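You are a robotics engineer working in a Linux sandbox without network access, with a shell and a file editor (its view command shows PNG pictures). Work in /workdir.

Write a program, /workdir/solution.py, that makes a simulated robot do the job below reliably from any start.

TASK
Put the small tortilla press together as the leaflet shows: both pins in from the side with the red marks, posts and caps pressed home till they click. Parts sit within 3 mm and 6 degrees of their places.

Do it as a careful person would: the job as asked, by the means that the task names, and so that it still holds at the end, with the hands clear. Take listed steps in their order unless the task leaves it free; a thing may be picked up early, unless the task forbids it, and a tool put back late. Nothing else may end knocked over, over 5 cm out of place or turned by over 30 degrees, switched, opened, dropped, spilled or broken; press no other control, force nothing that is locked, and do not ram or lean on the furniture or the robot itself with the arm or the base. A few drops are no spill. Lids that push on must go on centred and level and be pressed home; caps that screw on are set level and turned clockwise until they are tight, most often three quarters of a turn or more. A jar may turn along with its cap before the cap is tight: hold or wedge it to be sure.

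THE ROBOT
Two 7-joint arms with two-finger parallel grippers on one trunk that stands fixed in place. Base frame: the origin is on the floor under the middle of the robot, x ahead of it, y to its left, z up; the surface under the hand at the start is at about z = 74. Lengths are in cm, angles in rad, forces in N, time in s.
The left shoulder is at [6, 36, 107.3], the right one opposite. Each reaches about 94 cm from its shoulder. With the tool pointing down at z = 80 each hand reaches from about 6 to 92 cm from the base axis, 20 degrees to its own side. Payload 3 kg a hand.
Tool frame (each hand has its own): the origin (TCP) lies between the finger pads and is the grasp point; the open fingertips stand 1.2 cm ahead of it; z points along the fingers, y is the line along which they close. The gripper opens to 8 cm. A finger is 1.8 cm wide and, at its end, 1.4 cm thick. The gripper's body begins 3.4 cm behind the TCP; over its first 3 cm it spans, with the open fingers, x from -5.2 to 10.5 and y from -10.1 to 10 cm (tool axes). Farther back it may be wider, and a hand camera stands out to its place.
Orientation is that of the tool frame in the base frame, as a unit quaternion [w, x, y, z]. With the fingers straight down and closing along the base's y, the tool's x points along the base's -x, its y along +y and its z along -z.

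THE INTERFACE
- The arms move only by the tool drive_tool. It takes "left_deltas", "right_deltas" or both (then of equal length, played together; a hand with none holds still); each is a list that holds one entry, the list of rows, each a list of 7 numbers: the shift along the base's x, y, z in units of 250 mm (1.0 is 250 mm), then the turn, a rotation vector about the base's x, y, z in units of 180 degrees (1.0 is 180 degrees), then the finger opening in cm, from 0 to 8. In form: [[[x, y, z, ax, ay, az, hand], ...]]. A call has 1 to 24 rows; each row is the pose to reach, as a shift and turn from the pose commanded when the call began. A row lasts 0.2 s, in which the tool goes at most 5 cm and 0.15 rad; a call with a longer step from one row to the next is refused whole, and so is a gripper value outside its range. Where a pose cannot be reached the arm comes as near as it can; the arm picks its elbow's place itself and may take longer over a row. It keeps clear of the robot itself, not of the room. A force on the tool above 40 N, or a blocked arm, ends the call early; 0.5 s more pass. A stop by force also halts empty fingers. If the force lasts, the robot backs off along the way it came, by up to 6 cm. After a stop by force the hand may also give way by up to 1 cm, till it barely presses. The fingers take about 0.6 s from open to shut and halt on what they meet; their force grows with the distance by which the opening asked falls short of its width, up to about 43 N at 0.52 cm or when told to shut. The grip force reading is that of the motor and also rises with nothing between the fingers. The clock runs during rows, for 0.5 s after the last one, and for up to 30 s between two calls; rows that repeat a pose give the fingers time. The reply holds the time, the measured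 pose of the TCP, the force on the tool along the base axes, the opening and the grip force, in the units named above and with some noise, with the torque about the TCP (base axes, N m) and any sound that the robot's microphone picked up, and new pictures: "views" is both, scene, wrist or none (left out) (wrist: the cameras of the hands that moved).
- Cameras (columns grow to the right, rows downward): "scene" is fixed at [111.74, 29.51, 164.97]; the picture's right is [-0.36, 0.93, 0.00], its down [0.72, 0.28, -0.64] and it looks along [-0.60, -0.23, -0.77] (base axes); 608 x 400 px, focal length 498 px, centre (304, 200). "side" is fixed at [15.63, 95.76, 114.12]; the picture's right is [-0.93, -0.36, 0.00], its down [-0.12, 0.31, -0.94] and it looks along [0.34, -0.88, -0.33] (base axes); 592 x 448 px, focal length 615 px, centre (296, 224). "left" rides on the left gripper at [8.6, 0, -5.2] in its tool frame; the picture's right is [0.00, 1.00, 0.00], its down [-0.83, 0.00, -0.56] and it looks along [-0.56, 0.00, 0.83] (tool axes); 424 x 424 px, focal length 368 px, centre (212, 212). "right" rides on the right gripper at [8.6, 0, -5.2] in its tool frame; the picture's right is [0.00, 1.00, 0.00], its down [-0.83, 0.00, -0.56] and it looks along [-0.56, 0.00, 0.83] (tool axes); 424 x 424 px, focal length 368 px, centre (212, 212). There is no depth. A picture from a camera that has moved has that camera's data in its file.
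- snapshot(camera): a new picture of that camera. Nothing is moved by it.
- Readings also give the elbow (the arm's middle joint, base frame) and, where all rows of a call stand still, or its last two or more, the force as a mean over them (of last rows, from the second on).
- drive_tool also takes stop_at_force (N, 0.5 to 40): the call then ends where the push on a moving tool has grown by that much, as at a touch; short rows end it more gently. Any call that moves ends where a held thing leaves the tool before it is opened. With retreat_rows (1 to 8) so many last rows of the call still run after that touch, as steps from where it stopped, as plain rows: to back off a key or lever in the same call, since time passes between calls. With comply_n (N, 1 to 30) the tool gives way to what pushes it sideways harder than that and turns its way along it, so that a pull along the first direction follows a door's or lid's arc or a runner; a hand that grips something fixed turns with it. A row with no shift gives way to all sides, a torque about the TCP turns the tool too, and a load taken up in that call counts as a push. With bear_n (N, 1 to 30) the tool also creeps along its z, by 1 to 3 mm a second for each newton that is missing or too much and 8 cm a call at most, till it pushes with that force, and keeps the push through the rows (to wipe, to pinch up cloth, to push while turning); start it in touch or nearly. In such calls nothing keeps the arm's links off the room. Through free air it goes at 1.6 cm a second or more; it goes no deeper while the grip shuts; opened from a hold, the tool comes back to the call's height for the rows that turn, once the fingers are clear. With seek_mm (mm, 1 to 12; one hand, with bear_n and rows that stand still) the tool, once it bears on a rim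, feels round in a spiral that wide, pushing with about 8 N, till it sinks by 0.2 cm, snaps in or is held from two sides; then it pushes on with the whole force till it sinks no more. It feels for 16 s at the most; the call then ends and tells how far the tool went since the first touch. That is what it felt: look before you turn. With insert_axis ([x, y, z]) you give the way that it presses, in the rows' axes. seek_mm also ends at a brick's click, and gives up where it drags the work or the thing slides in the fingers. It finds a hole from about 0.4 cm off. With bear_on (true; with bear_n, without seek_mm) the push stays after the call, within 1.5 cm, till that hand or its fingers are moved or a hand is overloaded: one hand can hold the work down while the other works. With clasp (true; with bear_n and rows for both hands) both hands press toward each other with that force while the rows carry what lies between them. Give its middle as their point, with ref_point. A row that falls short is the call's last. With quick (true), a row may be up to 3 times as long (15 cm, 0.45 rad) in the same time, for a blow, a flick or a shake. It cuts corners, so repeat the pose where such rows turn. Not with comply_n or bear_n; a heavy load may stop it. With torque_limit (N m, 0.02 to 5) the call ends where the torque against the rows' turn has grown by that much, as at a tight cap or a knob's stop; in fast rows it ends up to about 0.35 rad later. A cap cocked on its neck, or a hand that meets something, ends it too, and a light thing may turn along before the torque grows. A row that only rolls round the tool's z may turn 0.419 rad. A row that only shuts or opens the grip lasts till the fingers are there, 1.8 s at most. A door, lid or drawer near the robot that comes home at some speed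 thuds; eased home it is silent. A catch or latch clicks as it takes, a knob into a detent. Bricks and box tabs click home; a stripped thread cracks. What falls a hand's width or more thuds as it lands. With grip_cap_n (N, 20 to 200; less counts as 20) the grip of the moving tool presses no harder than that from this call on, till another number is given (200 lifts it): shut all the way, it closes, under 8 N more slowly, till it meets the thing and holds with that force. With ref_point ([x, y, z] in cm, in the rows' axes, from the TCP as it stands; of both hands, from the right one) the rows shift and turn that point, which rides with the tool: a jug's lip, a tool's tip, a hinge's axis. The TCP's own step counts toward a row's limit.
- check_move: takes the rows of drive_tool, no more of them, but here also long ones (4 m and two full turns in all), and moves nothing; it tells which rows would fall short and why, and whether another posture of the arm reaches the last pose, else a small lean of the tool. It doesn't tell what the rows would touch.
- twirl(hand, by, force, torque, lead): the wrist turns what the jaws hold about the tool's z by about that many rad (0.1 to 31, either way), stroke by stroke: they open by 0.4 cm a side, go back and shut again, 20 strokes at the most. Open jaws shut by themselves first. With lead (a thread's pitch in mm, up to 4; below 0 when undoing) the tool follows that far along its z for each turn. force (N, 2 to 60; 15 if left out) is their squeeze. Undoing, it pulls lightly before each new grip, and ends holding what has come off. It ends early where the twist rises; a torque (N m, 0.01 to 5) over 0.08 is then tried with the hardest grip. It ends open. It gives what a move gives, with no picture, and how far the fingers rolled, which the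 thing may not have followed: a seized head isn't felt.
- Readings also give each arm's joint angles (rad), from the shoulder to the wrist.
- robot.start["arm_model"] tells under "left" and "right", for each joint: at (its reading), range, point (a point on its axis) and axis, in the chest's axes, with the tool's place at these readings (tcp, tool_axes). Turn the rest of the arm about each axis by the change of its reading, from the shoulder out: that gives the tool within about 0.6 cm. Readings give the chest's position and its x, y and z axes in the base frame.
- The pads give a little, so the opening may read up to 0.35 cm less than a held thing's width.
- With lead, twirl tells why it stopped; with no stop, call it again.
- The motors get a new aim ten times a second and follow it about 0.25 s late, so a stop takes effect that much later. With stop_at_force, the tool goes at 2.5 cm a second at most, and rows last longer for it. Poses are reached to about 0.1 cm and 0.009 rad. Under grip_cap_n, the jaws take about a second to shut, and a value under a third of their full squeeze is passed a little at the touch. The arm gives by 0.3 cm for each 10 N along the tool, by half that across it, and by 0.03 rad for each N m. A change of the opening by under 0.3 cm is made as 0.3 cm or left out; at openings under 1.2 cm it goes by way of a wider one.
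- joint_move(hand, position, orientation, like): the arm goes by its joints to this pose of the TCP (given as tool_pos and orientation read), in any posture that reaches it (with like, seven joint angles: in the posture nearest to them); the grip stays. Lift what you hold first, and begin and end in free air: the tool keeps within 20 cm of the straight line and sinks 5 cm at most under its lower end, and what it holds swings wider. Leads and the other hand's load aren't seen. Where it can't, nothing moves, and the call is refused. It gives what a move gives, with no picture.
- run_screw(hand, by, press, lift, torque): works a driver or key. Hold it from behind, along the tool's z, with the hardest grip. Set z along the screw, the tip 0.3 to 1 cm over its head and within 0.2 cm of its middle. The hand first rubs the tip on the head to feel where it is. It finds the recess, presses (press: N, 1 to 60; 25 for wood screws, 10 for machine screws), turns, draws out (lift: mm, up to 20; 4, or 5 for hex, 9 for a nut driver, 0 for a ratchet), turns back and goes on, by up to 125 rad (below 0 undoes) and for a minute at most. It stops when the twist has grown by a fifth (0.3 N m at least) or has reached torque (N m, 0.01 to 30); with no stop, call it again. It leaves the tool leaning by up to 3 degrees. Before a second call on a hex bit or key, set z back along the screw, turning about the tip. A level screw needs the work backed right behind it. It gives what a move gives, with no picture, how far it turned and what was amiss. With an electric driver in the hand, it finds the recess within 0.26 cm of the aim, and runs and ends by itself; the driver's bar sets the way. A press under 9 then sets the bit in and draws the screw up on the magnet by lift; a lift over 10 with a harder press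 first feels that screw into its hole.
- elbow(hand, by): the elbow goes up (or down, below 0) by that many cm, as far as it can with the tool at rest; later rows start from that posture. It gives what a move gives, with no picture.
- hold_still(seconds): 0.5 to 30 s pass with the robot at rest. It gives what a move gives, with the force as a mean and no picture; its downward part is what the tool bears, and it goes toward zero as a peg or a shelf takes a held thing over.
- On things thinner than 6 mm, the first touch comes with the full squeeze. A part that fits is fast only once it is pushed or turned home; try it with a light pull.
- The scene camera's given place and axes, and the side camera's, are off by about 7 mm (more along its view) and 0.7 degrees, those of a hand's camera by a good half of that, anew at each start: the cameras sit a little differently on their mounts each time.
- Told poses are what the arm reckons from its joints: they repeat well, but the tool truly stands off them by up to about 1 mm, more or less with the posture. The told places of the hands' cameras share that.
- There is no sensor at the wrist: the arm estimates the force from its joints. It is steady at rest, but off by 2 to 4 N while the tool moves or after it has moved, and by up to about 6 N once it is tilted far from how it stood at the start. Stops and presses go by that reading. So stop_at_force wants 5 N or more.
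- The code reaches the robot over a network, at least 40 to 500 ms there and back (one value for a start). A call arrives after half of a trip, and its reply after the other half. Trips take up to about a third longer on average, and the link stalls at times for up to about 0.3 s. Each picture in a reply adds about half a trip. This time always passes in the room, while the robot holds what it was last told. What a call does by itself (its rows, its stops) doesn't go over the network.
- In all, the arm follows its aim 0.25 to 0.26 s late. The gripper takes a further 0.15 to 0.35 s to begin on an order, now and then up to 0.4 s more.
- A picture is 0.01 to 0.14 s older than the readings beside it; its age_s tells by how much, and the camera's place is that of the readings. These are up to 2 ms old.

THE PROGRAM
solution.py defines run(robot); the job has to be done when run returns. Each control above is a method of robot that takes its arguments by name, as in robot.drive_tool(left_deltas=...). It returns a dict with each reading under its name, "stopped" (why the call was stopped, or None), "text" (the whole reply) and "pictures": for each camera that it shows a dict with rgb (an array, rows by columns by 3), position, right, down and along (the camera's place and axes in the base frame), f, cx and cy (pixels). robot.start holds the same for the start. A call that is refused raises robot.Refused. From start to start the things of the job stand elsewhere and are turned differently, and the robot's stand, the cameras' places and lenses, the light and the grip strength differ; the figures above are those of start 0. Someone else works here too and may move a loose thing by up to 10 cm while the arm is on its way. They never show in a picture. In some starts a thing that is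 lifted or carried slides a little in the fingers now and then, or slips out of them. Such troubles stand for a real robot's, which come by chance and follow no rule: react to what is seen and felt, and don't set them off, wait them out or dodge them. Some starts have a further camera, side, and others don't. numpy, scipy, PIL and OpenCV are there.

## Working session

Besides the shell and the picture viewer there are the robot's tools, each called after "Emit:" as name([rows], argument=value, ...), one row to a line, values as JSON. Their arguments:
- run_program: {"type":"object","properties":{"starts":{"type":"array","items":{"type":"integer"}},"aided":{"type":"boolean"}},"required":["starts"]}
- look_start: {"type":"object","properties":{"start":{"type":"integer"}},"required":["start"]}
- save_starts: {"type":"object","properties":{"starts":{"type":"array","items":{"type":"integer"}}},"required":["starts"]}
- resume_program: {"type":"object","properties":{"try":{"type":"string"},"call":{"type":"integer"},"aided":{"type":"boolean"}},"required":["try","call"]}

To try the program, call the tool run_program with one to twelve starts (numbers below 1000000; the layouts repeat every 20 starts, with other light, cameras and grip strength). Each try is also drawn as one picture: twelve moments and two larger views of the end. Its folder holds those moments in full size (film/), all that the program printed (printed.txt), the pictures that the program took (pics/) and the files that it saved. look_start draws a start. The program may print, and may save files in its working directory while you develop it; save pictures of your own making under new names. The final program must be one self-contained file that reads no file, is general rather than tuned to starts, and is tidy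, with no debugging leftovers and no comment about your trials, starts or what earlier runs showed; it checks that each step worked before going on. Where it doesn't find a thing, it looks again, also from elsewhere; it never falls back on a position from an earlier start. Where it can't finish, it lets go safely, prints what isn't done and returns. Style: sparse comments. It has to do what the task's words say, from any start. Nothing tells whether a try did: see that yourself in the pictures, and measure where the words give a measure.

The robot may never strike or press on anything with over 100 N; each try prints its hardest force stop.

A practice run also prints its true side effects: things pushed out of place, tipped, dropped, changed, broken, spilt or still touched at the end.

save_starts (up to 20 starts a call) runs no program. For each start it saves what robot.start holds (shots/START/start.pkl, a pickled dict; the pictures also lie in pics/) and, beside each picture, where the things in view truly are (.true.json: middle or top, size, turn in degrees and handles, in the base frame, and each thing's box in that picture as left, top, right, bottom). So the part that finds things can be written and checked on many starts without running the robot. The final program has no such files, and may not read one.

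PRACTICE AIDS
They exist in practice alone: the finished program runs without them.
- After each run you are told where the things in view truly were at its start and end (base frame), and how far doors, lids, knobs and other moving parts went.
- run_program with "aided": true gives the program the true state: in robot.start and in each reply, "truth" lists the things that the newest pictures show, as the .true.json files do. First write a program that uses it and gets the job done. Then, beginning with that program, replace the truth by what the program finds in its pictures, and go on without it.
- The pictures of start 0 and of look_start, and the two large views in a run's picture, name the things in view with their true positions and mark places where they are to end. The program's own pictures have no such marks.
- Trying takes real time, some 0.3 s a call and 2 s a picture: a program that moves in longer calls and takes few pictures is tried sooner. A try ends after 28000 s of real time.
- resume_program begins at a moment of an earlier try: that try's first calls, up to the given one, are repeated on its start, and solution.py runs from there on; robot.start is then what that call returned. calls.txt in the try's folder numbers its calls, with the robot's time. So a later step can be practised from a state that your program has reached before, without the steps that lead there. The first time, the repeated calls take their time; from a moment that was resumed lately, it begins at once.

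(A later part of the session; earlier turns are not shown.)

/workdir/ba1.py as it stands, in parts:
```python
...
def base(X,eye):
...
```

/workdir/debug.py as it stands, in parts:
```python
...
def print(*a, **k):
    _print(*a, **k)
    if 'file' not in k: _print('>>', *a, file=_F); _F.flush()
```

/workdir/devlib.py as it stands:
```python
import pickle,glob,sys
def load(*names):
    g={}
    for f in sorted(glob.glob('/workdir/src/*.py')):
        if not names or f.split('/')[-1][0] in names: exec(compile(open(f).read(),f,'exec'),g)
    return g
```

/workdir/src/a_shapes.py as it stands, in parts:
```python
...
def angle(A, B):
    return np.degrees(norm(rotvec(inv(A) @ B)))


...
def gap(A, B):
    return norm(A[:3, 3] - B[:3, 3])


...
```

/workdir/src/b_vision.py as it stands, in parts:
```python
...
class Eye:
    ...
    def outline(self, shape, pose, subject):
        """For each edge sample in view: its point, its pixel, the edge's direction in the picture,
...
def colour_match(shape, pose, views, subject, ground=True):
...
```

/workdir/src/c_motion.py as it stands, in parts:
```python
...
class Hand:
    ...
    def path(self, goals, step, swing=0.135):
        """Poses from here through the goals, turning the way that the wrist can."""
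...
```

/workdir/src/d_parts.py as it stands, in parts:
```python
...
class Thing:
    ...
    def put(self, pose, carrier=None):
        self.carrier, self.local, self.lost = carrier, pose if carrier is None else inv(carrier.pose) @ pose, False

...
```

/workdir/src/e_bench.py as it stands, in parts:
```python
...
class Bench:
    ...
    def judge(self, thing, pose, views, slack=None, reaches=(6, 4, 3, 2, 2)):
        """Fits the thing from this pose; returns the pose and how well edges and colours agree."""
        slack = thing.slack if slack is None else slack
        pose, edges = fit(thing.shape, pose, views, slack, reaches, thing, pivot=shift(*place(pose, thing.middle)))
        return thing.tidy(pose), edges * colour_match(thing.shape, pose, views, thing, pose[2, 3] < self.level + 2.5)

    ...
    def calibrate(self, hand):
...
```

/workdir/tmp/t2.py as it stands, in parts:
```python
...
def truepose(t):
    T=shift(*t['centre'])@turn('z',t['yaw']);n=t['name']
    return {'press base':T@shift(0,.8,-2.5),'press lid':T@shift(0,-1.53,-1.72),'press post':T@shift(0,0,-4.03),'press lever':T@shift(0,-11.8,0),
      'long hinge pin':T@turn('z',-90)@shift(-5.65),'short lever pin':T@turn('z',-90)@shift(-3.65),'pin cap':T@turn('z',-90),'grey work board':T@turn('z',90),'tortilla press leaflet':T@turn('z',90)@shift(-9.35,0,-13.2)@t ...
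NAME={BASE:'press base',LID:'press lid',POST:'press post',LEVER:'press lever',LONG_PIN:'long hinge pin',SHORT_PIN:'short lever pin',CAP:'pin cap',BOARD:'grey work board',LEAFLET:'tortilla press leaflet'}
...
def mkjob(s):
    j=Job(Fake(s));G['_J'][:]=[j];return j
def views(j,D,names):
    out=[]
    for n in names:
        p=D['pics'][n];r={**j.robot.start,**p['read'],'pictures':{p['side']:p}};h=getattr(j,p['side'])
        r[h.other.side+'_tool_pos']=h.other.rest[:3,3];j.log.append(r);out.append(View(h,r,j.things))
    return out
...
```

```bash
cd /workdir && cat src/f_job.py debug.py tmp/t2.py
```

```text
# ---------------------------------------------------------------- the job

APPROACH = 3.5
PROBES = [(0, 0)] + [(r * np.cos(a), r * np.sin(a)) for r in (0.18, 0.36) for a in np.radians([90, 270, 30, 210, 150, 330])]


def pusher(side, x, axis, lean=0):
    """The pose, in the base's frame, of shut fingers that touch a pin's end or a cap at x, from that side."""
    edge = shift(x, axis[0], axis[1] - (0.15 if lean else 0.4)) @ turn('z', 90 + 90 * side)
    return edge @ turn('y', -lean) @ DOWN @ shift(0.9, 0, -1.2)


class Job(Bench):
    def clear_at(self, hand, poses, obstacles, opening):
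        return all(hand.strain(T) < 1 and self.room(hand, T, obstacles, opening) > 0.02 for T in poses)

    def deliveries(self, hand, part, grip):
        """Ways to bring a part held like this to its place, cheapest first."""
        options, base = [], self.base.pose
        for cost, goal, hover in part.goals([p for p in self.mounted() if p is not part]):
            poses = [base @ goal @ grip, base @ hover @ grip]
            side = hand.sign * place(base @ moved(goal, 0), goal[:3, 3] * [1, 0, 0])[1] * 0
            options.append((cost + side + max(hand.strain(T) for T in poses) ** 2, goal, hover, poses))
        return sorted(options, key=lambda o: o[0])

    def choose_grip(self, part, hands):
        """The cheapest hand and grip that take the part where it lies and can bring it to its place."""
        options = []
        for hand, (cost, roll, grip, width) in itertools.product(hands, part.grips()):
            T = part.pose @ roll @ grip
            if tilt(T) < 62 and hand.strain(T) < 1 and abs((part.pose @ grip)[2, 1]) < 0.5:
                far = max(0, -hand.sign * (T[1, 3] - self.base.centre[1])) / 40
                cost += hand.strain(T) ** 2 + far + tilt(T) / 90 + self.whim * self.chance.random()
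                options.append((cost, hand, roll, grip, width))
        best = None
        for cost, hand, roll, grip, width in sorted(options, key=lambda o: o[0]):
            if best and cost > best[0]:
                break
            T, obstacles = part.pose @ roll @ grip, self.obstacles(hand, [part], other=False)
            way = [T @ shift(z=-back) for back in (0, APPROACH / 2, APPROACH)]
            gape = next((g for g in (1.8, 1.1, 0.6) if self.clear_at(hand, way, obstacles, width + g)), None)
            for extra, goal, hover, poses in self.deliveries(hand, part, grip) if gape else ():
                if self.clear_at(hand, poses, obstacles, width):
                    total = cost + extra + (1.8 - gape) / 3
                    best = best if best and best[0] <= total else (total, hand, roll, grip, width, gape)
                    break
        note('grip', part, None, *([best[1].side, best[0], tilt(part.pose @ best[2] @ best[3]), best[5]] if best else [None]))  #D
        return best and best[1:]

    def take(self, hand, part, views, roll, grip, width, gape):
        """Shuts the hand on the part; tells whether the part was still there."""
        self.go(hand, part.pose @ roll @ grip @ shift(z=-APPROACH), width + gape)
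        if not self.refit(part, views + [self.look(hand)]):
            self.search(part)
            return False
        T = part.pose @ roll @ grip
        self.steer(hand, T @ shift(z=1.0 - APPROACH))
        if isinstance(part, Cap):
            self.feel_for_cap(hand, part, T)
            T = part.pose @ roll @ grip
            hand.slide(T[:3, 2] * (T[2, 3] - hand.pose[2, 3]) / T[2, 2])
        elif hand.feel(T[:3, 3] - hand.pose[:3, 3], 0.25) and gap(hand.pose, T) > 0.35:
            raise Trouble(f'the fingers met something on their way to the {part.name}')
        hand.grip(0)
        if abs(hand.opening - width) > 0.3:
            raise Trouble(f'the fingers missed the {part.name}')
        if part is not self.base:
            slip = inv(hand.pose) @ T
            settled = shift(slip[0, 3], 0, slip[2, 3]) @ turn('y', np.degrees(rotvec(slip)[1]))
            part.put(hand.pose @ settled @ inv(grip), hand)
        return True

    def feel_for_cap(self, hand, cap, T):
        """The fingertips find the walls of the cap's cradle, or else the board: that gives the cap's height."""
        touched = hand.feel(T[:3, 3] - hand.pose[:3, 3] + 1.4 * T[:3, 2], 0.1, 5)
        height = lowest(solid(finger_boxes(hand.opening), hand.pose))
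        below = cap.pose[2, 3] - height
        note('cap touch', cap, None, touched, height - self.level, below)  #D
        if not touched or below < -0.25:
            raise Trouble(f'the fingers did not get beside the {cap.name}')
        cap.put(moved(cap.pose, [*cap.pose[:2, 3], height + (0.2 if below < 0.55 else 0.88)]))

    def steer(self, hand, T, point=(0, 0, 0)):
        """A short move that brings this point of the tool exactly to its place; turns come in coarse steps."""
        if angle(hand.pose, T) > 0.6:
            hand.move(T, step=0.8)
        hand.slide(place(T, point) - place(hand.pose, point), 0.5)
        self.check_hold(hand)

    def steer_part(self, hand, part, goal):
        self.steer(hand, self.base.pose @ goal @ inv(part.local), place(part.local, part.key))

    def offset(self, part, goal):
        """How far the part's key point is from its goal, in the base's axes."""
        return place(inv(self.base.pose) @ part.pose, part.key) - place(goal, part.key)

    def fetch(self, part):
        """Picks the part up, unless a hand has it; returns that hand."""
        for _ in range(4):
            if part.carrier in self.hands:
                return part.carrier
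            if not part.known:
                self.search(part)
            hands = [h for h in ([self.left] if isinstance(part, Cap) else self.hands) if not self.held(h)]
            plan = self.choose_grip(part, hands)
            hand = plan[0] if plan else min(self.hands, key=lambda h: abs(norm(h.shoulder - part.centre) - 50))
            self.park(hand.other)
            views = self.examine(hand, part)
            if views:
                self.check_facing(part, views)
                plan = self.choose_grip(part, hands)
                if not plan:
                    raise Trouble(f'there is no way to take the {part.name}')
                if plan[0] is hand and self.take(hand, part, views, *plan[1:]):
                    hand.slide(3 * UP, 0.75)
                    self.check_hold(hand)
                    return hand
        raise Trouble(f'the {part.name} could not be picked up')

    def check_facing(self, part, views):
        """Turns a cap's pose round where its bore shows at the wrong end."""
        if isinstance(part, Cap):
            votes = [(side, view.darkness(part.pose, np.array([0.8 * side, 0, 0]), part)) for view in views for side in (1, -1)]
            note('bore', part, None, *votes)  #D
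            if sum(side * (min(dark, 0.5) - 0.25) for side, dark in votes if dark is not None) < 0:
                part.put(part.pose @ turn('z', 180))

    def see_base(self, views):
        if not self.refit(self.base, views):
            self.search(self.base)
            raise Trouble('the base has moved')

    def bring(self, part):
        """Holds the part before its place and measures, with both cameras, how it stands to the base."""
        hand = self.fetch(part)
        self.park(hand.other)
        goal, hover = self.choose_goal(hand, part)
        self.go(hand, self.base.pose @ hover @ inv(part.local))
        own = self.look(hand)
        views = self.study(hand.other, [part, self.base], place(part.pose, part.key), 19)
        self.park(hand.other)
        self.check_hold(hand)
        self.see_base(views)
        base = self.base.pose
        own_base = fit(BASE, base, [own], spread(0.1, 0.1, 0.05, 0.05, 0.05, 0.2), subject=self.base)[0]
        tool, found = inv(base) @ hand.pose, []
        for x, z, pitch in sorted(itertools.product((0, -0.6, 0.6), (0, -0.6, 0.6), (0, -8, 8)), key=np.count_nonzero):
            first = tool @ shift(x, 0, z) @ turn('y', pitch) @ part.local
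            found.append(fit(part.shape, first, [own, *views], spread(0.4, 0.12, 0.4, 0.4, 4, 0.4), (8, 6, 4, 3, 2, 2),
                             part, [own_base] + [base] * len(views), tool))
            if found[0][1] > 0.6:
                break
        pose, score = max(found, key=lambda f: f[1] - 0.05 * gap(f[0], tool @ part.local))
        note('held', part, base @ pose, score, len(found), inv(tool) @ pose @ inv(part.local))  #D
        if score < 0.25:
            raise Trouble(f'the {part.name} is not seen in the hand')
        part.put(base @ pose, hand)
        return hand, self.choose_goal(hand, part, goal)[0]

    def choose_goal(self, hand, part, near=None):
        obstacles = self.obstacles(hand, other=False)
        for _, goal, hover, poses in self.deliveries(hand, part, inv(part.local)):
            if (near is None or gap(goal, near) < 3.5 and angle(goal, near) < 60) and self.clear_at(hand, poses, obstacles, hand.opening):
                return goal, hover
        raise Trouble(f'the {part.name} cannot be brought to its place as it is held')

    def let_go(self, hand, carrier=None, gape=1.0):
        part = self.held(hand)
        if part:
            part.put(part.pose, carrier)
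        hand.grip(min(8.0, hand.opening + gape))
        hand.slide(-APPROACH * hand.pose[:3, 2])

    def press(self, pushes):
        """Each hand pushes its way in small steps; tells whether something clicked."""
        for _ in range(16):
            rows = {}
            for hand, way in pushes:
                poses = hand.line(0.2 * way, 0.07)
                rows.update(hand.rows(poses + poses[-1:] * 2, hand.pose))
            self.log.append(self.robot.drive_tool(**rows))
            clicked = any(line.startswith('heard') and ('snap' in line or 'click' in line) for line in self.log[-1]['text'].split('\n'))
            force = max(-hand.read('ft_force') @ way for hand, way in pushes)
            if clicked or force > 29 or self.log[-1]['stopped']:
                break
        note('press', None, None, clicked, force, _)  #D
        for hand, way in pushes:
            hand.slide(-0.02 * max(force, 0) * way)
        return clicked

    def seat_post(self, post):
        hand, goal = self.bring(post)
        depth = SOCKET_TOP - SOCKET_FLOOR
        self.steer_part(hand, post, shift(z=depth + 0.3) @ goal)
        hand.feel(-(depth + 0.4) * UP, force=8)
        note('post down', post, None, *self.offset(post, goal))  #D
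        if self.offset(post, goal)[2] > depth / 2:
            hand.drive([hand.pose] * 3, bear_n=10, seek_mm=4, insert_axis=[0, 0, -1])
            note('post sought', post, None, *self.offset(post, goal))  #D
        if self.offset(post, goal)[2] > depth / 2 or not self.press([(hand, -UP)]):
            hand.slide(3 * UP, 0.4)
            raise Trouble(f'the {post.name} did not click home')
        self.let_go(hand, self.base, 0.8)
        post.put(self.base.pose @ goal, self.base)

    def working_room(self, base):
        """The least clearance and the most strain of the hands at the pins, with the base at this pose."""
        poses = [(self.left, shift(-6.6, *HINGE) @ turn('x', -30) @ DOWN @ shift(z=-1), 1.7),
                 (self.left, pusher(-1, -5, PIVOT), 0.1), (self.right, pusher(1, 4.6, PIVOT, 20), 0.1)]
        for pin in self.pins:
            poses += [(self.right, base_x @ pin.seat @ DOWN @ shift(z=-0.5), 1.7) for base_x in (shift(3), shift(pin.length + 1))]
        obstacles = np.concatenate([solid(t.shape.bounds, t.pose) for t in (self.leaflet, self.lever)
                                    if t.known and t.carrier is None])
        return (min(self.room(hand, base @ T, obstacles, opening) for hand, T, opening in poses),
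                max(hand.strain(base @ T) for hand, T, _ in poses))

    def well_placed(self):
        room, strain = self.working_room(self.base.pose)
        return room > 0.5 and strain < 0.85 and abs(wrap(heading(self.base.pose[:3, 0]) + 90)) < 25

    def choose_drag(self, hands):
        """A place where both hands can work on the base, red side to the right hand, and a way to slide it there."""
        now, board, places = self.base.pose, self.board.pose, []
        facing = heading(now[:3, 0])
        for x, y in itertools.product(np.arange(-7, 7.1, 1.0), np.arange(-4.5, 4.6, 1.5)):
            for yaw in {heading(-board[:3, 1]), facing if abs(wrap(facing + 90)) < 20 else heading(-board[:3, 1])}:
                T = shift(*place(board, [x, y, 0])[:2], now[2, 3]) @ turn('z', yaw)
                room, strain = self.working_room(T)
                if room > 0.8 and strain < 0.82:
                    places.append((gap(T, now) / 10 + angle(T, now) / 100 + strain ** 2 + max(0, 2.5 - room) / 4, T))
        others = self.obstacles(self.left, [self.base, *self.mounted()], other=False)[1:]
        for (_, T), hand in itertools.product(sorted(places, key=lambda p: p[0])[:25], hands):
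            by = wrap(heading(T[:3, 0]) - facing)
            for by in [by] + [by - np.copysign(360, by)] * int(abs(by) > 120):
                way = [moved(now, now[:3, 3] + (T - now)[:3, 3] * k) for k in np.linspace(0, 1, 6)]
                way += [moved(turn('z', by * k) @ now, T[:3, 3]) for k in np.linspace(0, 1, int(abs(by) / 10) + 2)[1:]]
                if min(clearance(solid(BASE.bounds, B), others) for B in way[1:]) < 0.4:
                    continue
                for _, roll, grip, width in sorted(self.base.grips(), key=lambda g: g[0] + max(hand.strain(B @ g[2]) for B in way)):
                    on = self.obstacles(hand, [self.base, *self.posts], other=False)
                    if (self.clear_at(hand, [B @ grip for B in way], others, width + 1.1)
                            and self.clear_at(hand, [now @ grip], on, width + 1.1)):
                        return hand, (roll, grip, width, 1.1), way
        raise Trouble('there is no way to make room round the base')

    def place_base(self):
        hands = sorted((h for h in self.hands if not self.held(h)), key=lambda h: h.strain(shift(*self.base.centre) @ DOWN))
        hand = self.choose_drag(hands)[0]
        self.park(hand.other)
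        views = self.examine(hand, self.base)
        if views:
            hand, plan, way = self.choose_drag([hand])
            if self.take(hand, self.base, views, *plan):
                grip = inv(self.base.pose) @ hand.pose
                hand.move(*(B @ grip for B in way[1:]), step=1.0)
                self.base.put(shift(*place(hand.pose, inv(grip)[:3, 3])[:2], way[0][2, 3]) @ turn('z', heading((hand.pose @ inv(grip))[:3, 0])))
                self.let_go(hand)
                self.examine(hand, self.base)

    def lay(self, part):
        hand, goal = self.bring(part)
        self.steer_part(hand, part, shift(z=2.6 if part is self.lid else 3.1) @ goal)
        hand.feel(-(self.offset(part, goal)[2] + 0.5) * UP)
        note('laid', part, None, *self.offset(part, goal))  #D
        if self.offset(part, goal)[2] > 0.5:
            hand.slide(3 * UP, 0.5)
            raise Trouble(f'the {part.name} did not go down into its place')
        self.let_go(hand, self.base)
        part.put(self.base.pose @ part.seat, self.base)
        self.check_laid(hand, part)

    def check_laid(self, hand, part):
        """The lid or the lever has to lie with its hole in line; else it counts as loose again."""
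        views = self.study(hand, [part, self.base], place(part.pose, part.key), 22)
        self.see_base(views)
        if not self.refit(part, views, spread(0.5, 0.5, 0.15, 1, 1, 3)):
            self.search(part)
            raise Trouble(f'the {part.name} is not on the press')
        off = self.offset(part, part.seat)
        note('checked', part, None, *off, angle(part.local, part.seat))  #D
        if abs(off[1]) > 0.2 or abs(off[2]) > 0.3 or angle(part.local, part.seat) > 3:
            part.put(part.pose)
            raise Trouble(f'the hole of the {part.name} is out of line')

    def insert_pin(self, pin):
        hand, goal = self.bring(pin)
        inward, before = -self.base.pose[:3, 0], moved(goal, place(pin.seat, [0.45 - pin.length, 0, 0]))
        for y, z in PROBES:
            self.steer_part(hand, pin, shift(0, y, z) @ before)
            hand.feel(1.2 * inward, 0.1, 5)
            if self.offset(pin, before)[0] < -0.9:
                break
            hand.slide(-0.6 * inward)
        else:
            hand.slide(-1.5 * inward)
            raise Trouble(f'the {pin.name} does not find its hole')
        if (y, z) != (0, 0):
            pin.put(shift(*self.base.pose[:3, :3] @ [0, -y, -z]) @ pin.pose, hand)
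        for _ in range(3):
            if self.offset(pin, goal)[0] > 0.25:
                hand.feel(self.offset(pin, goal)[0] * inward, 0.15, 7)
        note('pin in', pin, None, y, z, *self.offset(pin, goal))  #D
        if self.offset(pin, goal)[0] > 0.5:
            hand.slide((self.offset(pin, before)[0] - 1) * inward, 0.4)
            self.check_laid(hand.other, pin.through)
            raise Trouble(f'the {pin.name} is blocked')
        self.let_go(hand, self.base)
        self.push_home(pin)
        self.right.slide(-1.5 * inward)

    def push_home(self, pin, beside=()):
        """Shut fingers push the pin's head up to the wood and stay there, leaning clear of these poses of the other hand."""
        hand, base = self.right, self.base.pose
        head = max(pin.local[0, 3], pin.seat[0, 3]) + 0.8
        for lean in (0, 20, 30):
            home = base @ pusher(1, pin.face + 1.6, pin.axis, lean)
            if all(self.room(hand, home, solid(PADDED_HAND, T), 0.1) > 0.3 for T in beside):
                break
        self.go(hand, base @ pusher(1, head + 0.7, pin.axis, lean), 0.0)
        touched = hand.feel(home[:3, 3] - hand.pose[:3, 3] - 0.6 * base[:3, 0], 0.1)
        short = (hand.pose - home)[:3, 3] @ base[:3, 0]
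        note('home', pin, None, touched, short, lean)  #D
        pin.put(base @ pin.seat @ shift(-short), self.base)
        if not touched or abs(short) > 0.35:
            pin.put(pin.pose)
            hand.slide(1.5 * base[:3, 0])
            raise Trouble(f'the {pin.name} is not home')

    def put_cap(self, cap):
        hand, goal = self.bring(cap)
        base = self.base.pose
        inward, before = base[:3, 0], moved(goal, place(cap.seat, [-1.4, 0, 0]))
        self.push_home(cap.pin, [base @ goal @ inv(cap.local), base @ pusher(-1, cap.seat[0, 3] - 0.6, cap.axis)])
        backing = self.right.pose
        for y, z in PROBES:
            self.steer_part(hand, cap, shift(0, y, z) @ before)
            hand.feel(1.45 * inward, 0.07, 5)
            on = self.offset(cap, before)[0] - (self.right.pose - backing)[:3, 3] @ inward - 0.35
            note('cap on', cap, None, y, z, on)  #D
            if on > 0.55:
                break
            hand.slide(-0.8 * inward)
        else:
            self.right.slide(1.5 * inward)
            raise Trouble(f'the {cap.name} does not go onto its pin')
        self.let_go(hand, self.base, 0.6)
        self.go(hand, base @ pusher(-1, cap.local[0, 3] - 1.6, cap.axis), 0.0)
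        hand.feel(1.6 * inward, 0.1, 5)
        clicked = self.press([(hand, inward), (self.right, -inward)])
        hand.slide(-1.5 * inward)
        self.right.slide(1.5 * inward)
        cap.put(base @ cap.seat, self.base if clicked else None)
        if not clicked:
            raise Trouble(f'the {cap.name} did not click home')

    def next_step(self):
        part = next((p for p in self.parts if p.carrier is not self.base), None)
        if part is None:
            return None
        if not self.base.known:
            return 'base', lambda: self.search(self.base)
        if part not in self.posts and not self.well_placed():
            return 'base', self.place_base
        step = {Post: self.seat_post, Pin: self.insert_pin, Cap: self.put_cap}.get(type(part), self.lay)
        return part.name, lambda: step(part)

    def recover(self):
        for hand in self.hands:
            if not self.held(hand) and hand.asked == 0 and hand.opening > 0.5:
                hand.grip(min(8.0, hand.opening + 1))
            if hand.pose[2, 3] < self.level + 12 and not self.travel(hand, raised(hand.pose, self.level + 14)):
                hand.feel(3 * UP, 0.4, 10)

    def assemble(self):
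        self.survey()
        self.caps.sort(key=lambda cap: -cap.centre[0] if cap.known else 0)
        tries = {}
        while step := self.next_step():
            name, action = step
            tries[name] = tries.get(name, 0) + 1
            if tries[name] > 6:
                raise Trouble(f'the {name} could not be put in its place')
            self.whim = 0.3 * (tries[name] - 1)
            try:
                action()
            except Trouble as trouble:
                print(f'Trying again: {trouble}.')
                self.recover()


def run(robot):
    job = Job(robot)
    DEBUG(job)  #D
    try:
        job.assemble()
    except Trouble as trouble:
        print(f'Stopped: {trouble}.')
    for hand in job.hands:
        job.park(hand)
    missing = [part.name for part in job.parts if part.carrier is not job.base]
    print('Not done: ' + ', '.join(missing) + '.' if missing else 'The press is together.')


import pickle, time as _time
np.set_printoptions(precision=2, suppress=True, linewidth=200)
_J = []
_F = open('log.txt', 'w')
def DEBUG(job): _J.append(job); job.calls = 0
def _fmt(x):
    if isinstance(x, np.ndarray) and x.shape == (4, 4): return '[%s | %s]' % (' '.join('%.2f' % v for v in x[:3, 3]), ' '.join('%.1f' % v for v in np.degrees(rotvec(x))))
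    if isinstance(x, tuple): return '(' + ','.join(map(_fmt, x)) + ')'
    return '%.2f' % x if isinstance(x, (float, np.floating)) else str(x)
def note(what, thing, pose, *values):
    job = _J[0] if _J else None
    if what == 'CHECK':
        job.calls += 1
        if 'fall short' in pose: print('   check', thing.side, pose[pose.find('fall short'):][:230].split('\n')[0], file=_F)
        return
    if what == 'CALL':
        extra = [l for l in pose['text'].split('\n') if l.startswith('heard')]
        if pose['stopped'] and 'as much as was asked' not in pose['stopped']: extra.append(pose['stopped'][:200])
        if gap(thing.pose, values[0]) > 1.5 and not pose['stopped']: extra.append('short by %.1f' % gap(thing.pose, values[0]))
        if extra: print('  !', '%.0fs' % pose['time'], thing.side, thing.pose[:3, 3], extra, file=_F)
        return
    where = '' if pose is None else '@%s %.0f' % (place(pose, thing.middle), heading(pose[:3, 0]))
    print('%.0fs' % (job.log[-1]['time'] if job else 0), what, thing.name if thing else '', where, *map(_fmt, values), file=_F)
    _F.flush()
_print = print
def print(*a, **k):
    _print(*a, **k)
    if 'file' not in k: _print('>>', *a, file=_F); _F.flush()
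import sys,time,pickle,os; sys.path.insert(0,'/workdir')
from devlib import *
G=load();exec(open('/workdir/debug.py').read().replace("open('log.txt', 'w')","__import__('sys').stdout"),G);globals().update({k:v for k,v in G.items() if k!='print'})
def truepose(t):
    T=shift(*t['centre'])@turn('z',t['yaw']);n=t['name']
    return {'press base':T@shift(0,.8,-2.5),'press lid':T@shift(0,-1.53,-1.72),'press post':T@shift(0,0,-4.03),'press lever':T@shift(0,-11.8,0),
      'long hinge pin':T@turn('z',-90)@shift(-5.65),'short lever pin':T@turn('z',-90)@shift(-3.65),'pin cap':T@turn('z',-90),'grey work board':T@turn('z',90),'tortilla press leaflet':T@turn('z',90)@shift(-9.35,0,-13.2)@turn('y',29)}.get(n)
NAME={BASE:'press base',LID:'press lid',POST:'press post',LEVER:'press lever',LONG_PIN:'long hinge pin',SHORT_PIN:'short lever pin',CAP:'pin cap',BOARD:'grey work board',LEAFLET:'tortilla press leaflet'}
class Fake:
    def __init__(s,n): s.start=pickle.load(open(f'/workdir/shots/{n}/start.pkl','rb'))
def mkjob(s):
    j=Job(Fake(s));G['_J'][:]=[j];return j
def views(j,D,names):
    out=[]
    for n in names:
        p=D['pics'][n];r={**j.robot.start,**p['read'],'pictures':{p['side']:p}};h=getattr(j,p['side'])
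        r[h.other.side+'_tool_pos']=h.other.rest[:3,3];j.log.append(r);out.append(View(h,r,j.things))
    return out
if __name__=='__main__':
  G['note']=lambda w,t,p,*v: LAST.append(v)
  for s in map(int,sys.argv[1:]):
    LAST=[];j=mkjob(s);D=pickle.load(open(f'/workdir/runs/004_start{s}/exp3.pkl','rb'));V=views(j,D,['o0','o1','o2','o3']);out=[]
    def rep(t,t0):
        tr=[truepose(x) for x in D['truth'] if x['name']==NAME[t.shape]]
        e=min([(round(float(gap(t.pose,T)),1),round(angle(t.pose,T))) for T in tr]) if t.known and tr else None
        out.append(f"{t.name[:9]} {e} {np.array(LAST[-1])[:3]} {time.time()-t0:.0f}s")
    table=(15,-60),(105,80)
    t0=time.time();j.find(j.board,V,*table,cell=.5,yaws=(-20,20),least=.05);rep(j.board,t0)
    t0=time.time();j.find(j.leaflet,V,*table,cell=.5,yaws=(-20,20),least=.03);rep(j.leaflet,t0)
    t0=time.time();j.find(j.base,V,*j.on_board(8),least=.1);rep(j.base,t0)
    for h in j.hands: j.base.put(calibrate(h,views(j,D,[f'{h.side}{i}' for i in(1,2,3,6)]),j.base)[0])
    for t in(j.board,j.leaflet): t0=time.time();p,q=j.judge(t,t.pose,V,reaches=(10,7,5,3,2,2));t.put(p);LAST.append([q]);rep(t,t0)
    for t in(j.lid,j.lever,*j.posts,*j.pins,*j.caps): t0=time.time();j.find(t,V,*j.on_board(9));rep(t,t0)
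    print(s,'; '.join(out))
```

```bash
cd /workdir && cat devlib.py sheet.py tmp/tab.py; python3 tmp/tab.py; ls runs | tail -30; python3 -c "
import pickle
D=pickle.load(open('runs/004_start0/exp3.pkl','rb'))
print(D.keys(), list(D['pics'].keys()))
for t in D['truth']: print(t)
"
```

```text
import pickle,glob,sys
def load(*names):
    g={}
    for f in sorted(glob.glob('/workdir/src/*.py')):
        if not names or f.split('/')[-1][0] in names: exec(compile(open(f).read(),f,'exec'),g)
    return g
import sys,glob,cv2,numpy as np
# sheet.py dir scale cols [pattern or numbers...]
d,scale,cols=sys.argv[1],float(sys.argv[2]),int(sys.argv[3])
fs=sorted(glob.glob(d+'/pics/*_left.png')+glob.glob(d+'/pics/*_right.png'))
sel=sys.argv[4:]
if sel and sel[0].startswith('-'): fs=fs[int(sel[0]):]
elif sel: fs=[f for f in fs if str(int(f.split('/')[-1].split('_')[0])) in sel]
ims=[]
for f in fs:
    im=cv2.resize(cv2.imread(f)[::-1,::-1],None,fx=scale,fy=scale,interpolation=cv2.INTER_CUBIC if scale>=1 else cv2.INTER_AREA).copy()
    cv2.putText(im,f.split('/')[-1][:-4],(5,15),0,0.5,(0,255,255),1);ims.append(im)
while len(ims)%cols: ims.append(np.zeros_like(ims[0]))
cv2.imwrite('tmp/a.png',np.vstack([np.hstack(ims[i:i+cols]) for i in range(0,len(ims),cols)]))
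import json,glob,pickle
for i in range(20):
    s=pickle.load(open(f'shots/{i}/start.pkl','rb'))
    T={}
    for f in glob.glob(f'shots/{i}/pics/*.true.json'):
        for t in json.load(open(f))['things']:
            T[(t['name'],tuple(t['centre']))]=t
    print('==',i,list(s['pictures']),s['left_tool_pos'],s['right_tool_pos'],s['chest position'])
    print('  '+'; '.join(f"{k[0].split()[-1] if 'pin' != k[0].split()[-1] else k[0].split()[0]} {t['centre']} {t['yaw']:.0f}" for k,t in sorted(T.items())))
== 0 ['scene', 'right', 'left', 'side'] [49.84, 21.11, 102.53] [53.26, -22.39, 101.2] [0.01, 0.01, 107.3]
  board [56.3, 3.9, 75.1] -91; long [57.9, -22.3, 76.2] 179; cap [51.7, 23.0, 76.4] -1; cap [58.7, 22.9, 76.4] -1; base [56.8, 6.2, 77.7] -88; lever [64.7, -28.3, 76.8] 171; lid [59.5, 43.2, 76.9] 111; post [45.1, -9.9, 79.2] -91; post [45.5, 18.1, 79.2] -91; short [50.9, -23.9, 76.2] 179; leaflet [87.0, 6.0, 87.3] -92
== 1 ['scene', 'right', 'left', 'side'] [50.85, 23.6, 104.24] [66.49, -14.88, 108.8] [0.02, 0.0, 107.31]
  board [47.8, 14.7, 75.1] -89; long [50.4, -11.4, 76.2] -179; cap [42.4, 33.6, 76.4] 1; cap [49.4, 33.7, 76.4] 1; base [47.0, 14.7, 77.7] -89; lever [59.6, -18.3, 76.7] -163; lid [51.1, 51.8, 76.9] -3; post [36.4, 28.4, 79.2] -89; post [37.2, 0.4, 79.2] -89; short [43.5, -13.3, 76.2] -179; leaflet [77.3, 16.5, 87.3] -89
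== 2 ['scene', 'right', 'left', 'side'] [64.26, 23.43, 103.0] [58.28, -33.14, 108.0] [-0.0, 0.0, 107.29]
  board [56.0, 6.3, 75.1] -90; long [58.0, -19.8, 76.2] -180; cap [51.1, 25.3, 76.4] 0; cap [58.1, 25.3, 76.4] 0; base [59.0, 6.3, 77.7] 99; lever [67.0, -20.2, 76.9] 180; lid [61.0, 45.0, 76.9] -138; post [45.0, -7.7, 79.2] -90; post [45.0, 20.3, 79.2] -90; short [51.0, -21.5, 76.2] -180; leaflet [86.6, 19.2, 87.3] -90
== 3 ['scene', 'right', 'left', 'side'] [58.52, 29.61, 110.42] [61.93, -26.65, 101.72] [0.01, 0.01, 107.3]
  board [52.1, 10.2, 75.1] -89; long [54.6, -15.9, 76.2] -179; cap [46.8, 29.1, 76.4] 1; cap [53.7, 29.3, 76.4] 1; base [49.0, 8.9, 77.7] 92; lever [63.6, -15.9, 76.9] -14; lid [45.1, 42.3, 76.9] -77; post [40.8, 24.0, 79.2] -89; post [41.4, -4.0, 79.2] -89; short [47.7, -17.7, 76.2] -179; leaflet [81.6, 15.5, 87.3] -92
== 4 ['scene', 'right', 'left', 'side'] [56.6, 12.51, 100.52] [53.29, -23.21, 101.0] [0.01, 0.01, 107.31]
  board [57.8, 3.4, 75.1] -91; long [59.4, -22.8, 76.2] 179; cap [53.1, 22.4, 76.4] -1; cap [60.1, 22.3, 76.4] -1; base [57.0, 3.4, 77.7] -91; lever [71.1, -22.1, 76.8] 172; lid [61.7, 38.5, 76.9] 131; post [46.6, -10.5, 79.2] -91; post [47.0, 17.5, 79.2] -91; short [52.3, -24.4, 76.2] 179; leaflet [86.1, 8.9, 87.3] -90
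== 5 ['scene', 'right', 'left', 'side'] [40.55, 6.42, 105.41] [50.61, -37.8, 102.9] [-0.01, -0.01, 107.3]
  board [47.6, 2.6, 75.1] -89; long [49.9, -23.5, 76.2] -179; cap [42.5, 21.6, 76.4] 1; cap [49.5, 21.7, 76.4] 1; base [46.8, 2.6, 77.7] -89; lever [35.7, -28.3, 76.3] 177; lid [52.5, 36.8, 76.9] 135; post [36.5, 16.5, 79.2] -89; post [36.8, -11.5, 79.2] -89; short [42.9, -25.3, 76.2] -179; leaflet [77.0, -0.6, 87.3] -88
== 6 ['scene', 'right', 'left', 'side'] [52.5, 27.13, 102.12] [51.03, -10.79, 109.75] [0.02, -0.0, 107.29]
  board [47.4, 13.8, 75.1] -92; long [48.6, -12.4, 76.2] 178; cap [43.0, 32.9, 76.4] -2; cap [50.0, 32.7, 76.4] -2; base [46.6, 13.8, 77.7] -92; lever [57.6, -13.0, 76.9] 178; lid [55.3, 50.9, 76.9] 74; post [36.0, 0.1, 79.2] -92; post [36.8, 28.1, 79.2] -92; short [41.5, -13.9, 76.2] 178; leaflet [77.9, 10.1, 87.3] -90
== 7 ['scene', 'right', 'left', 'side'] [47.12, 37.97, 100.03] [48.28, -5.12, 100.57] [0.02, 0.0, 107.31]
  board [42.9, 20.4, 75.1] -89; long [45.4, -5.7, 76.2] -179; cap [37.6, 39.2, 76.4] 1; cap [44.6, 39.4, 76.4] 1; base [42.6, 17.1, 77.7] 94; lever [37.6, -19.1, 76.3] 100; lid [52.4, 55.2, 76.9] 124; post [31.6, 34.1, 79.2] -89; post [32.2, 6.1, 79.2] -89; short [38.5, -7.6, 76.2] -179; leaflet [72.9, 15.9, 87.3] -90
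== 8 ['scene', 'right', 'left', 'side'] [42.09, 30.01, 105.11] [64.51, -12.81, 101.11] [-0.0, -0.0, 107.29]
  board [56.4, 15.0, 75.1] -91; long [58.1, -11.2, 76.2] 180; cap [51.7, 34.0, 76.4] -1; cap [58.7, 34.0, 76.4] -1; base [55.6, 15.0, 77.7] -91; lever [67.2, -11.6, 76.9] 179; lid [65.0, 45.7, 76.9] -5; post [45.3, 1.1, 79.2] -91; post [45.5, 29.1, 79.2] -91; short [51.1, -12.8, 76.2] 180; leaflet [85.8, 4.8, 87.3] -91
== 9 ['scene', 'right', 'left', 'side'] [47.77, 31.12, 103.52] [63.31, -19.04, 102.02] [0.0, -0.01, 107.32]
  board [56.4, 12.3, 75.1] -90; long [58.4, -13.8, 76.2] -180; cap [51.4, 31.3, 76.4] 0; cap [58.4, 31.3, 76.4] 0; base [55.6, 12.3, 77.7] -90; lever [70.6, -2.2, 76.6] 6; lid [56.5, 45.6, 76.9] -89; post [45.3, 26.3, 79.2] -90; post [45.4, -1.7, 79.2] -90; short [51.4, -15.5, 76.2] -180; leaflet [86.5, 9.2, 87.3] -91
== 10 ['scene', 'right', 'left', 'side'] [45.81, 32.32, 110.61] [47.93, -7.42, 102.67] [-0.01, -0.01, 107.3]
  board [55.9, 14.6, 75.1] -90; long [57.8, -11.6, 76.2] 180; cap [51.0, 33.6, 76.4] 0; cap [58.0, 33.6, 76.4] 0; base [48.4, 16.0, 77.7] -101; lever [67.8, 0.8, 76.7] -19; lid [63.9, 51.9, 76.9] 158; post [44.8, 0.6, 79.2] -90; post [44.9, 28.6, 79.2] -90; short [50.8, -13.3, 76.2] 180
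== 11 ['scene', 'right', 'left', 'side'] [57.84, 17.18, 105.22] [57.4, -34.84, 101.34] [0.01, 0.0, 107.3]
  board [42.4, 1.9, 75.1] -92; long [43.6, -24.3, 76.2] 178; cap [38.1, 21.1, 76.4] -2; cap [45.1, 20.8, 76.4] -2; base [37.1, 0.6, 77.7] 85; lever [54.3, -19.1, 76.9] 1; lid [47.0, 40.2, 76.9] 106; post [31.0, -11.7, 79.2] -92; post [31.9, 16.3, 79.2] -92; short [36.5, -25.8, 76.2] 178; leaflet [72.6, 0.6, 87.3] -89
== 12 ['scene', 'right', 'left', 'side'] [56.47, 29.56, 107.57] [60.88, -13.15, 106.59] [-0.0, -0.0, 107.3]
  board [43.4, 13.0, 75.1] -90; long [45.3, -13.1, 76.2] 180; cap [38.6, 32.0, 76.4] 0; cap [45.6, 32.0, 76.4] 0; base [42.6, 13.0, 77.7] -90; lever [57.7, -8.9, 76.6] -177; lid [54.2, 50.5, 76.9] -112; post [32.4, -0.9, 79.2] -90; post [32.5, 27.1, 79.2] -90; short [38.3, -14.8, 76.2] 180; leaflet [72.5, 15.2, 87.3] -89
== 13 ['scene', 'right', 'left', 'side'] [59.46, 15.53, 109.21] [46.7, -35.01, 107.44] [-0.02, 0.0, 107.29]
  board [42.5, 1.2, 75.1] -89; long [44.8, -25.0, 76.2] -179; cap [37.3, 20.1, 76.4] 1; cap [44.3, 20.2, 76.4] 1; base [41.7, 1.1, 77.7] -89; lever [53.9, -25.2, 76.9] -179; lid [39.4, 37.6, 76.9] 178; post [31.3, 15.0, 79.2] -89; post [31.7, -13.0, 79.2] -89; short [37.9, -26.8, 76.2] -179; leaflet [72.6, -1.3, 87.3] -89
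== 14 ['scene', 'right', 'left', 'side'] [65.77, 23.65, 103.52] [58.72, -31.02, 104.42] [-0.03, 0.0, 107.31]
  board [47.5, 7.2, 75.1] -92; long [48.7, -19.0, 76.2] 178; cap [43.1, 26.3, 76.4] -2; cap [50.1, 26.1, 76.4] -2; base [46.7, 7.2, 77.7] -92; lever [54.1, -21.3, 76.3] -179; lid [62.1, 39.8, 76.9] -79; post [36.1, -6.5, 79.2] -92; post [36.9, 21.5, 79.2] -92; short [41.7, -20.5, 76.2] 178; leaflet [77.2, 6.2, 87.3] -90
== 15 ['scene', 'right', 'left', 'side'] [46.77, 23.9, 106.65] [50.35, -15.97, 104.45] [0.0, 0.0, 107.3]
  board [53.6, 10.4, 75.1] -90; long [55.5, -15.8, 76.2] 180; cap [48.7, 29.4, 76.4] 0; cap [55.7, 29.4, 76.4] 0; base [45.4, 9.7, 77.7] -95; lever [64.6, -16.1, 76.9] 180; lid [61.6, 49.4, 76.9] -180; post [42.6, -3.6, 79.2] -90; post [42.6, 24.4, 79.2] -90; short [48.5, -17.5, 76.2] -180; leaflet [82.1, 9.2, 87.3] -88
== 16 ['scene', 'right', 'left', 'side'] [62.66, 29.64, 110.68] [50.25, -25.81, 100.34] [0.0, 0.0, 107.31]
  board [47.3, 7.4, 75.1] -90; long [49.4, -18.7, 76.2] -180; cap [42.2, 26.4, 76.4] 0; cap [49.2, 26.4, 76.4] 0; base [46.5, 7.4, 77.7] -90; lever [57.8, -19.8, 76.9] 8; lid [46.0, 47.0, 76.9] 12; post [36.2, 21.3, 79.2] -90; post [36.3, -6.7, 79.2] -90; short [42.4, -20.5, 76.2] -180; leaflet [76.5, 20.6, 87.3] -87
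== 17 ['scene', 'right', 'left', 'side'] [57.51, 33.76, 109.53] [62.42, -26.92, 109.98] [0.01, 0.01, 107.3]
  board [42.6, 12.2, 75.1] -90; long [44.5, -14.0, 76.2] 180; cap [37.7, 31.2, 76.4] 0; cap [44.7, 31.2, 76.4] 0; base [41.8, 12.2, 77.7] -90; lever [54.2, -17.9, 76.9] 160; lid [46.1, 51.5, 76.9] -38; post [31.6, -1.8, 79.2] -90; post [31.6, 26.2, 79.2] -90; short [37.5, -15.7, 76.2] 180; leaflet [71.5, 14.5, 87.3] -90
== 18 ['scene', 'right', 'left', 'side'] [59.34, 18.15, 100.29] [58.68, -32.19, 106.8] [-0.0, -0.0, 107.3]
  board [47.8, 4.0, 75.1] -89; long [50.3, -22.1, 76.2] -179; cap [42.4, 22.9, 76.4] 1; cap [49.4, 23.1, 76.4] 1; base [47.0, 4.0, 77.7] -89; lever [60.4, -19.6, 76.9] -173; lid [52.0, 41.9, 76.9] -13; post [36.5, 17.8, 79.2] -89; post [37.1, -10.2, 79.2] -89; short [43.4, -23.9, 76.2] -179; leaflet [77.5, 15.1, 87.3] -90
== 19 ['scene', 'right', 'left', 'side'] [52.9, 24.18, 104.09] [55.04, -16.43, 106.48] [0.01, -0.02, 107.28]
  board [42.0, 10.7, 75.1] -92; long [43.1, -15.5, 76.2] 178; cap [37.8, 29.8, 76.4] -2; cap [44.8, 29.6, 76.4] -2; base [45.6, 15.3, 77.7] -88; lever [46.7, -23.3, 76.3] 178; lid [43.3, 44.7, 76.9] 14; post [30.6, -2.9, 79.2] -92; post [31.5, 25.0, 79.2] -92; short [36.0, -17.0, 76.2] 178; leaflet [71.8, 15.7, 87.3] -89
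002_start0
003_start0
004_start0
004_start1
004_start10
004_start13
004_start2
004_start3
004_start5
004_start7
005_start0
006_start0
007_start0
008_start0
009_start0
010_start0
011_start0
012_start0
013_start2
014_start2
dict_keys(['pics', 'truth']) ['o0', 'o1', 'o3', 'o2', 'right0', 'right1', 'right2', 'right3', 'right4', 'right5', 'right6', 'left0', 'left1', 'left2', 'left3', 'left4', 'left5', 'left6']
{'name': 'press base', 'centre': [56.8, 6.2, 77.7], 'size': [16.0, 22.4, 5.0], 'yaw': -88.0, 'tilt': 0, 'foot_top_z': [75.2, 80.2]}
{'name': 'press lid', 'centre': [59.5, 43.2, 76.9], 'size': [16.0, 17.3, 3.5], 'yaw': 111.0, 'tilt': 0, 'foot_top_z': [75.2, 78.7]}
{'name': 'press lever', 'centre': [64.7, -28.3, 76.8], 'size': [2.2, 26.0, 2.2], 'yaw': 171.0, 'tilt': 3, 'foot_top_z': [75.0, 78.6]}
{'name': 'long hinge pin', 'centre': [57.9, -22.3, 76.2], 'size': [1.8, 1.8, 12.9], 'yaw': 179.0, 'tilt': 90, 'foot_top_z': [75.1, 77.3]}
{'name': 'short lever pin', 'centre': [50.9, -23.9, 76.2], 'size': [1.8, 1.8, 8.9], 'yaw': 179.0, 'tilt': 90, 'foot_top_z': [75.1, 77.3]}
{'name': 'press post', 'centre': [45.5, 18.1, 79.2], 'size': [1.7, 2.9, 8.1], 'yaw': -91.0, 'tilt': 0, 'foot_top_z': [75.2, 83.3]}
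{'name': 'press post', 'centre': [45.1, -9.9, 79.2], 'size': [1.7, 2.9, 8.1], 'yaw': -91.0, 'tilt': 0, 'foot_top_z': [75.2, 83.3]}
{'name': 'pin cap', 'centre': [58.7, 22.9, 76.4], 'size': [1.8, 1.8, 1.7], 'yaw': -1.0, 'tilt': 90, 'foot_top_z': [75.4, 77.4]}
{'name': 'pin cap', 'centre': [51.7, 23.0, 76.4], 'size': [1.8, 1.8, 1.7], 'yaw': -1.0, 'tilt': 90, 'foot_top_z': [75.4, 77.4]}
{'name': 'grey work board', 'centre': [56.3, 3.9, 75.1], 'size': [84.0, 33.0, 2.2], 'yaw': -91.0, 'tilt': 0, 'foot_top_z': [74.0, 76.2]}
{'name': 'tortilla press leaflet', 'centre': [87.0, 6.0, 87.3], 'size': [42.0, 19.3, 26.5], 'yaw': -92.0, 'tilt': 0, 'foot_top_z': [74.0, 100.5]}
```

View /workdir/start0/pics/000_scene.png

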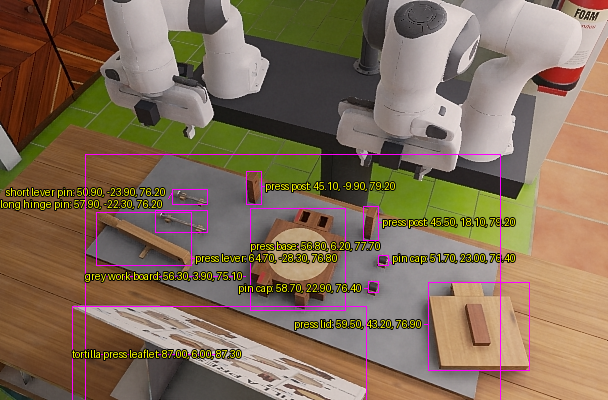

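```bash
cd /workdir && cat > tmp/t3.py <<'EOF'
import sys; sys.path.insert(0,'/workdir/tmp')
from t2 import *
s=int(sys.argv[1]);j=mkjob(s);D=pickle.load(open(f'/workdir/runs/004_start{s}/exp3.pkl','rb'));V=views(j,D,['o0','o1','o2','o3'])
SH={v:k for k,v in NAME.items()}
j.base.put(truepose([t for t in D['truth'] if t['name']=='press base'][0]))
for h in j.hands: j.base.put(calibrate(h,views(j,D,[f'{h.side}{i}' for i in(1,2,3,6)]),j.base)[0])
ims=[]
for v in V:
    im=cv2.resize(v.rgb[...,::-1].astype(np.uint8),None,fx=2,fy=2,interpolation=cv2.INTER_CUBIC)
    for t in D['truth']:
        T=truepose(t);p,uv,_,_=v.outline(SH[t['name']],T,j.base)
        for u in uv[::3]: cv2.circle(im,tuple(int(x) for x in (u+.5)*2),0,(0,255,0),-1)
    ims.append(im[::-1,::-1])
cv2.imwrite('/workdir/tmp/a.png',np.vstack([np.hstack(ims[:2]),np.hstack(ims[2:])]))
for t in D['truth']:
    th=[x for x in j.things+[j.board] if x.shape is SH[t['name']]][0]
    T=truepose(t);p,sc=j.judge(th,T,V);print(t['name'],round(sc,2),round(gap(p,T),2),round(angle(p,T),1),round(colour_match(th.shape,p,V,th),2))
EOF
python3 tmp/t3.py 0
```

```text
press base 0.76 0.18 0.5 1.0
press lid 0.73 0.1 0.4 1.0
press lever 0.88 0.84 3.8 1.0
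long hinge pin 0.55 0.1 1.3 1.0
short lever pin 0.58 0.29 2.8 1.0
press post 0.8 0.14 0.1 1.0
press post 0.86 0.17 0.5 1.0
pin cap 0.63 0.03 0.8 1.0
pin cap 0.62 0.06 0.6 1.0
grey work board 0.87 0.18 0.3 1.0
tortilla press leaflet 0.81 0.15 0.1 1.0
```

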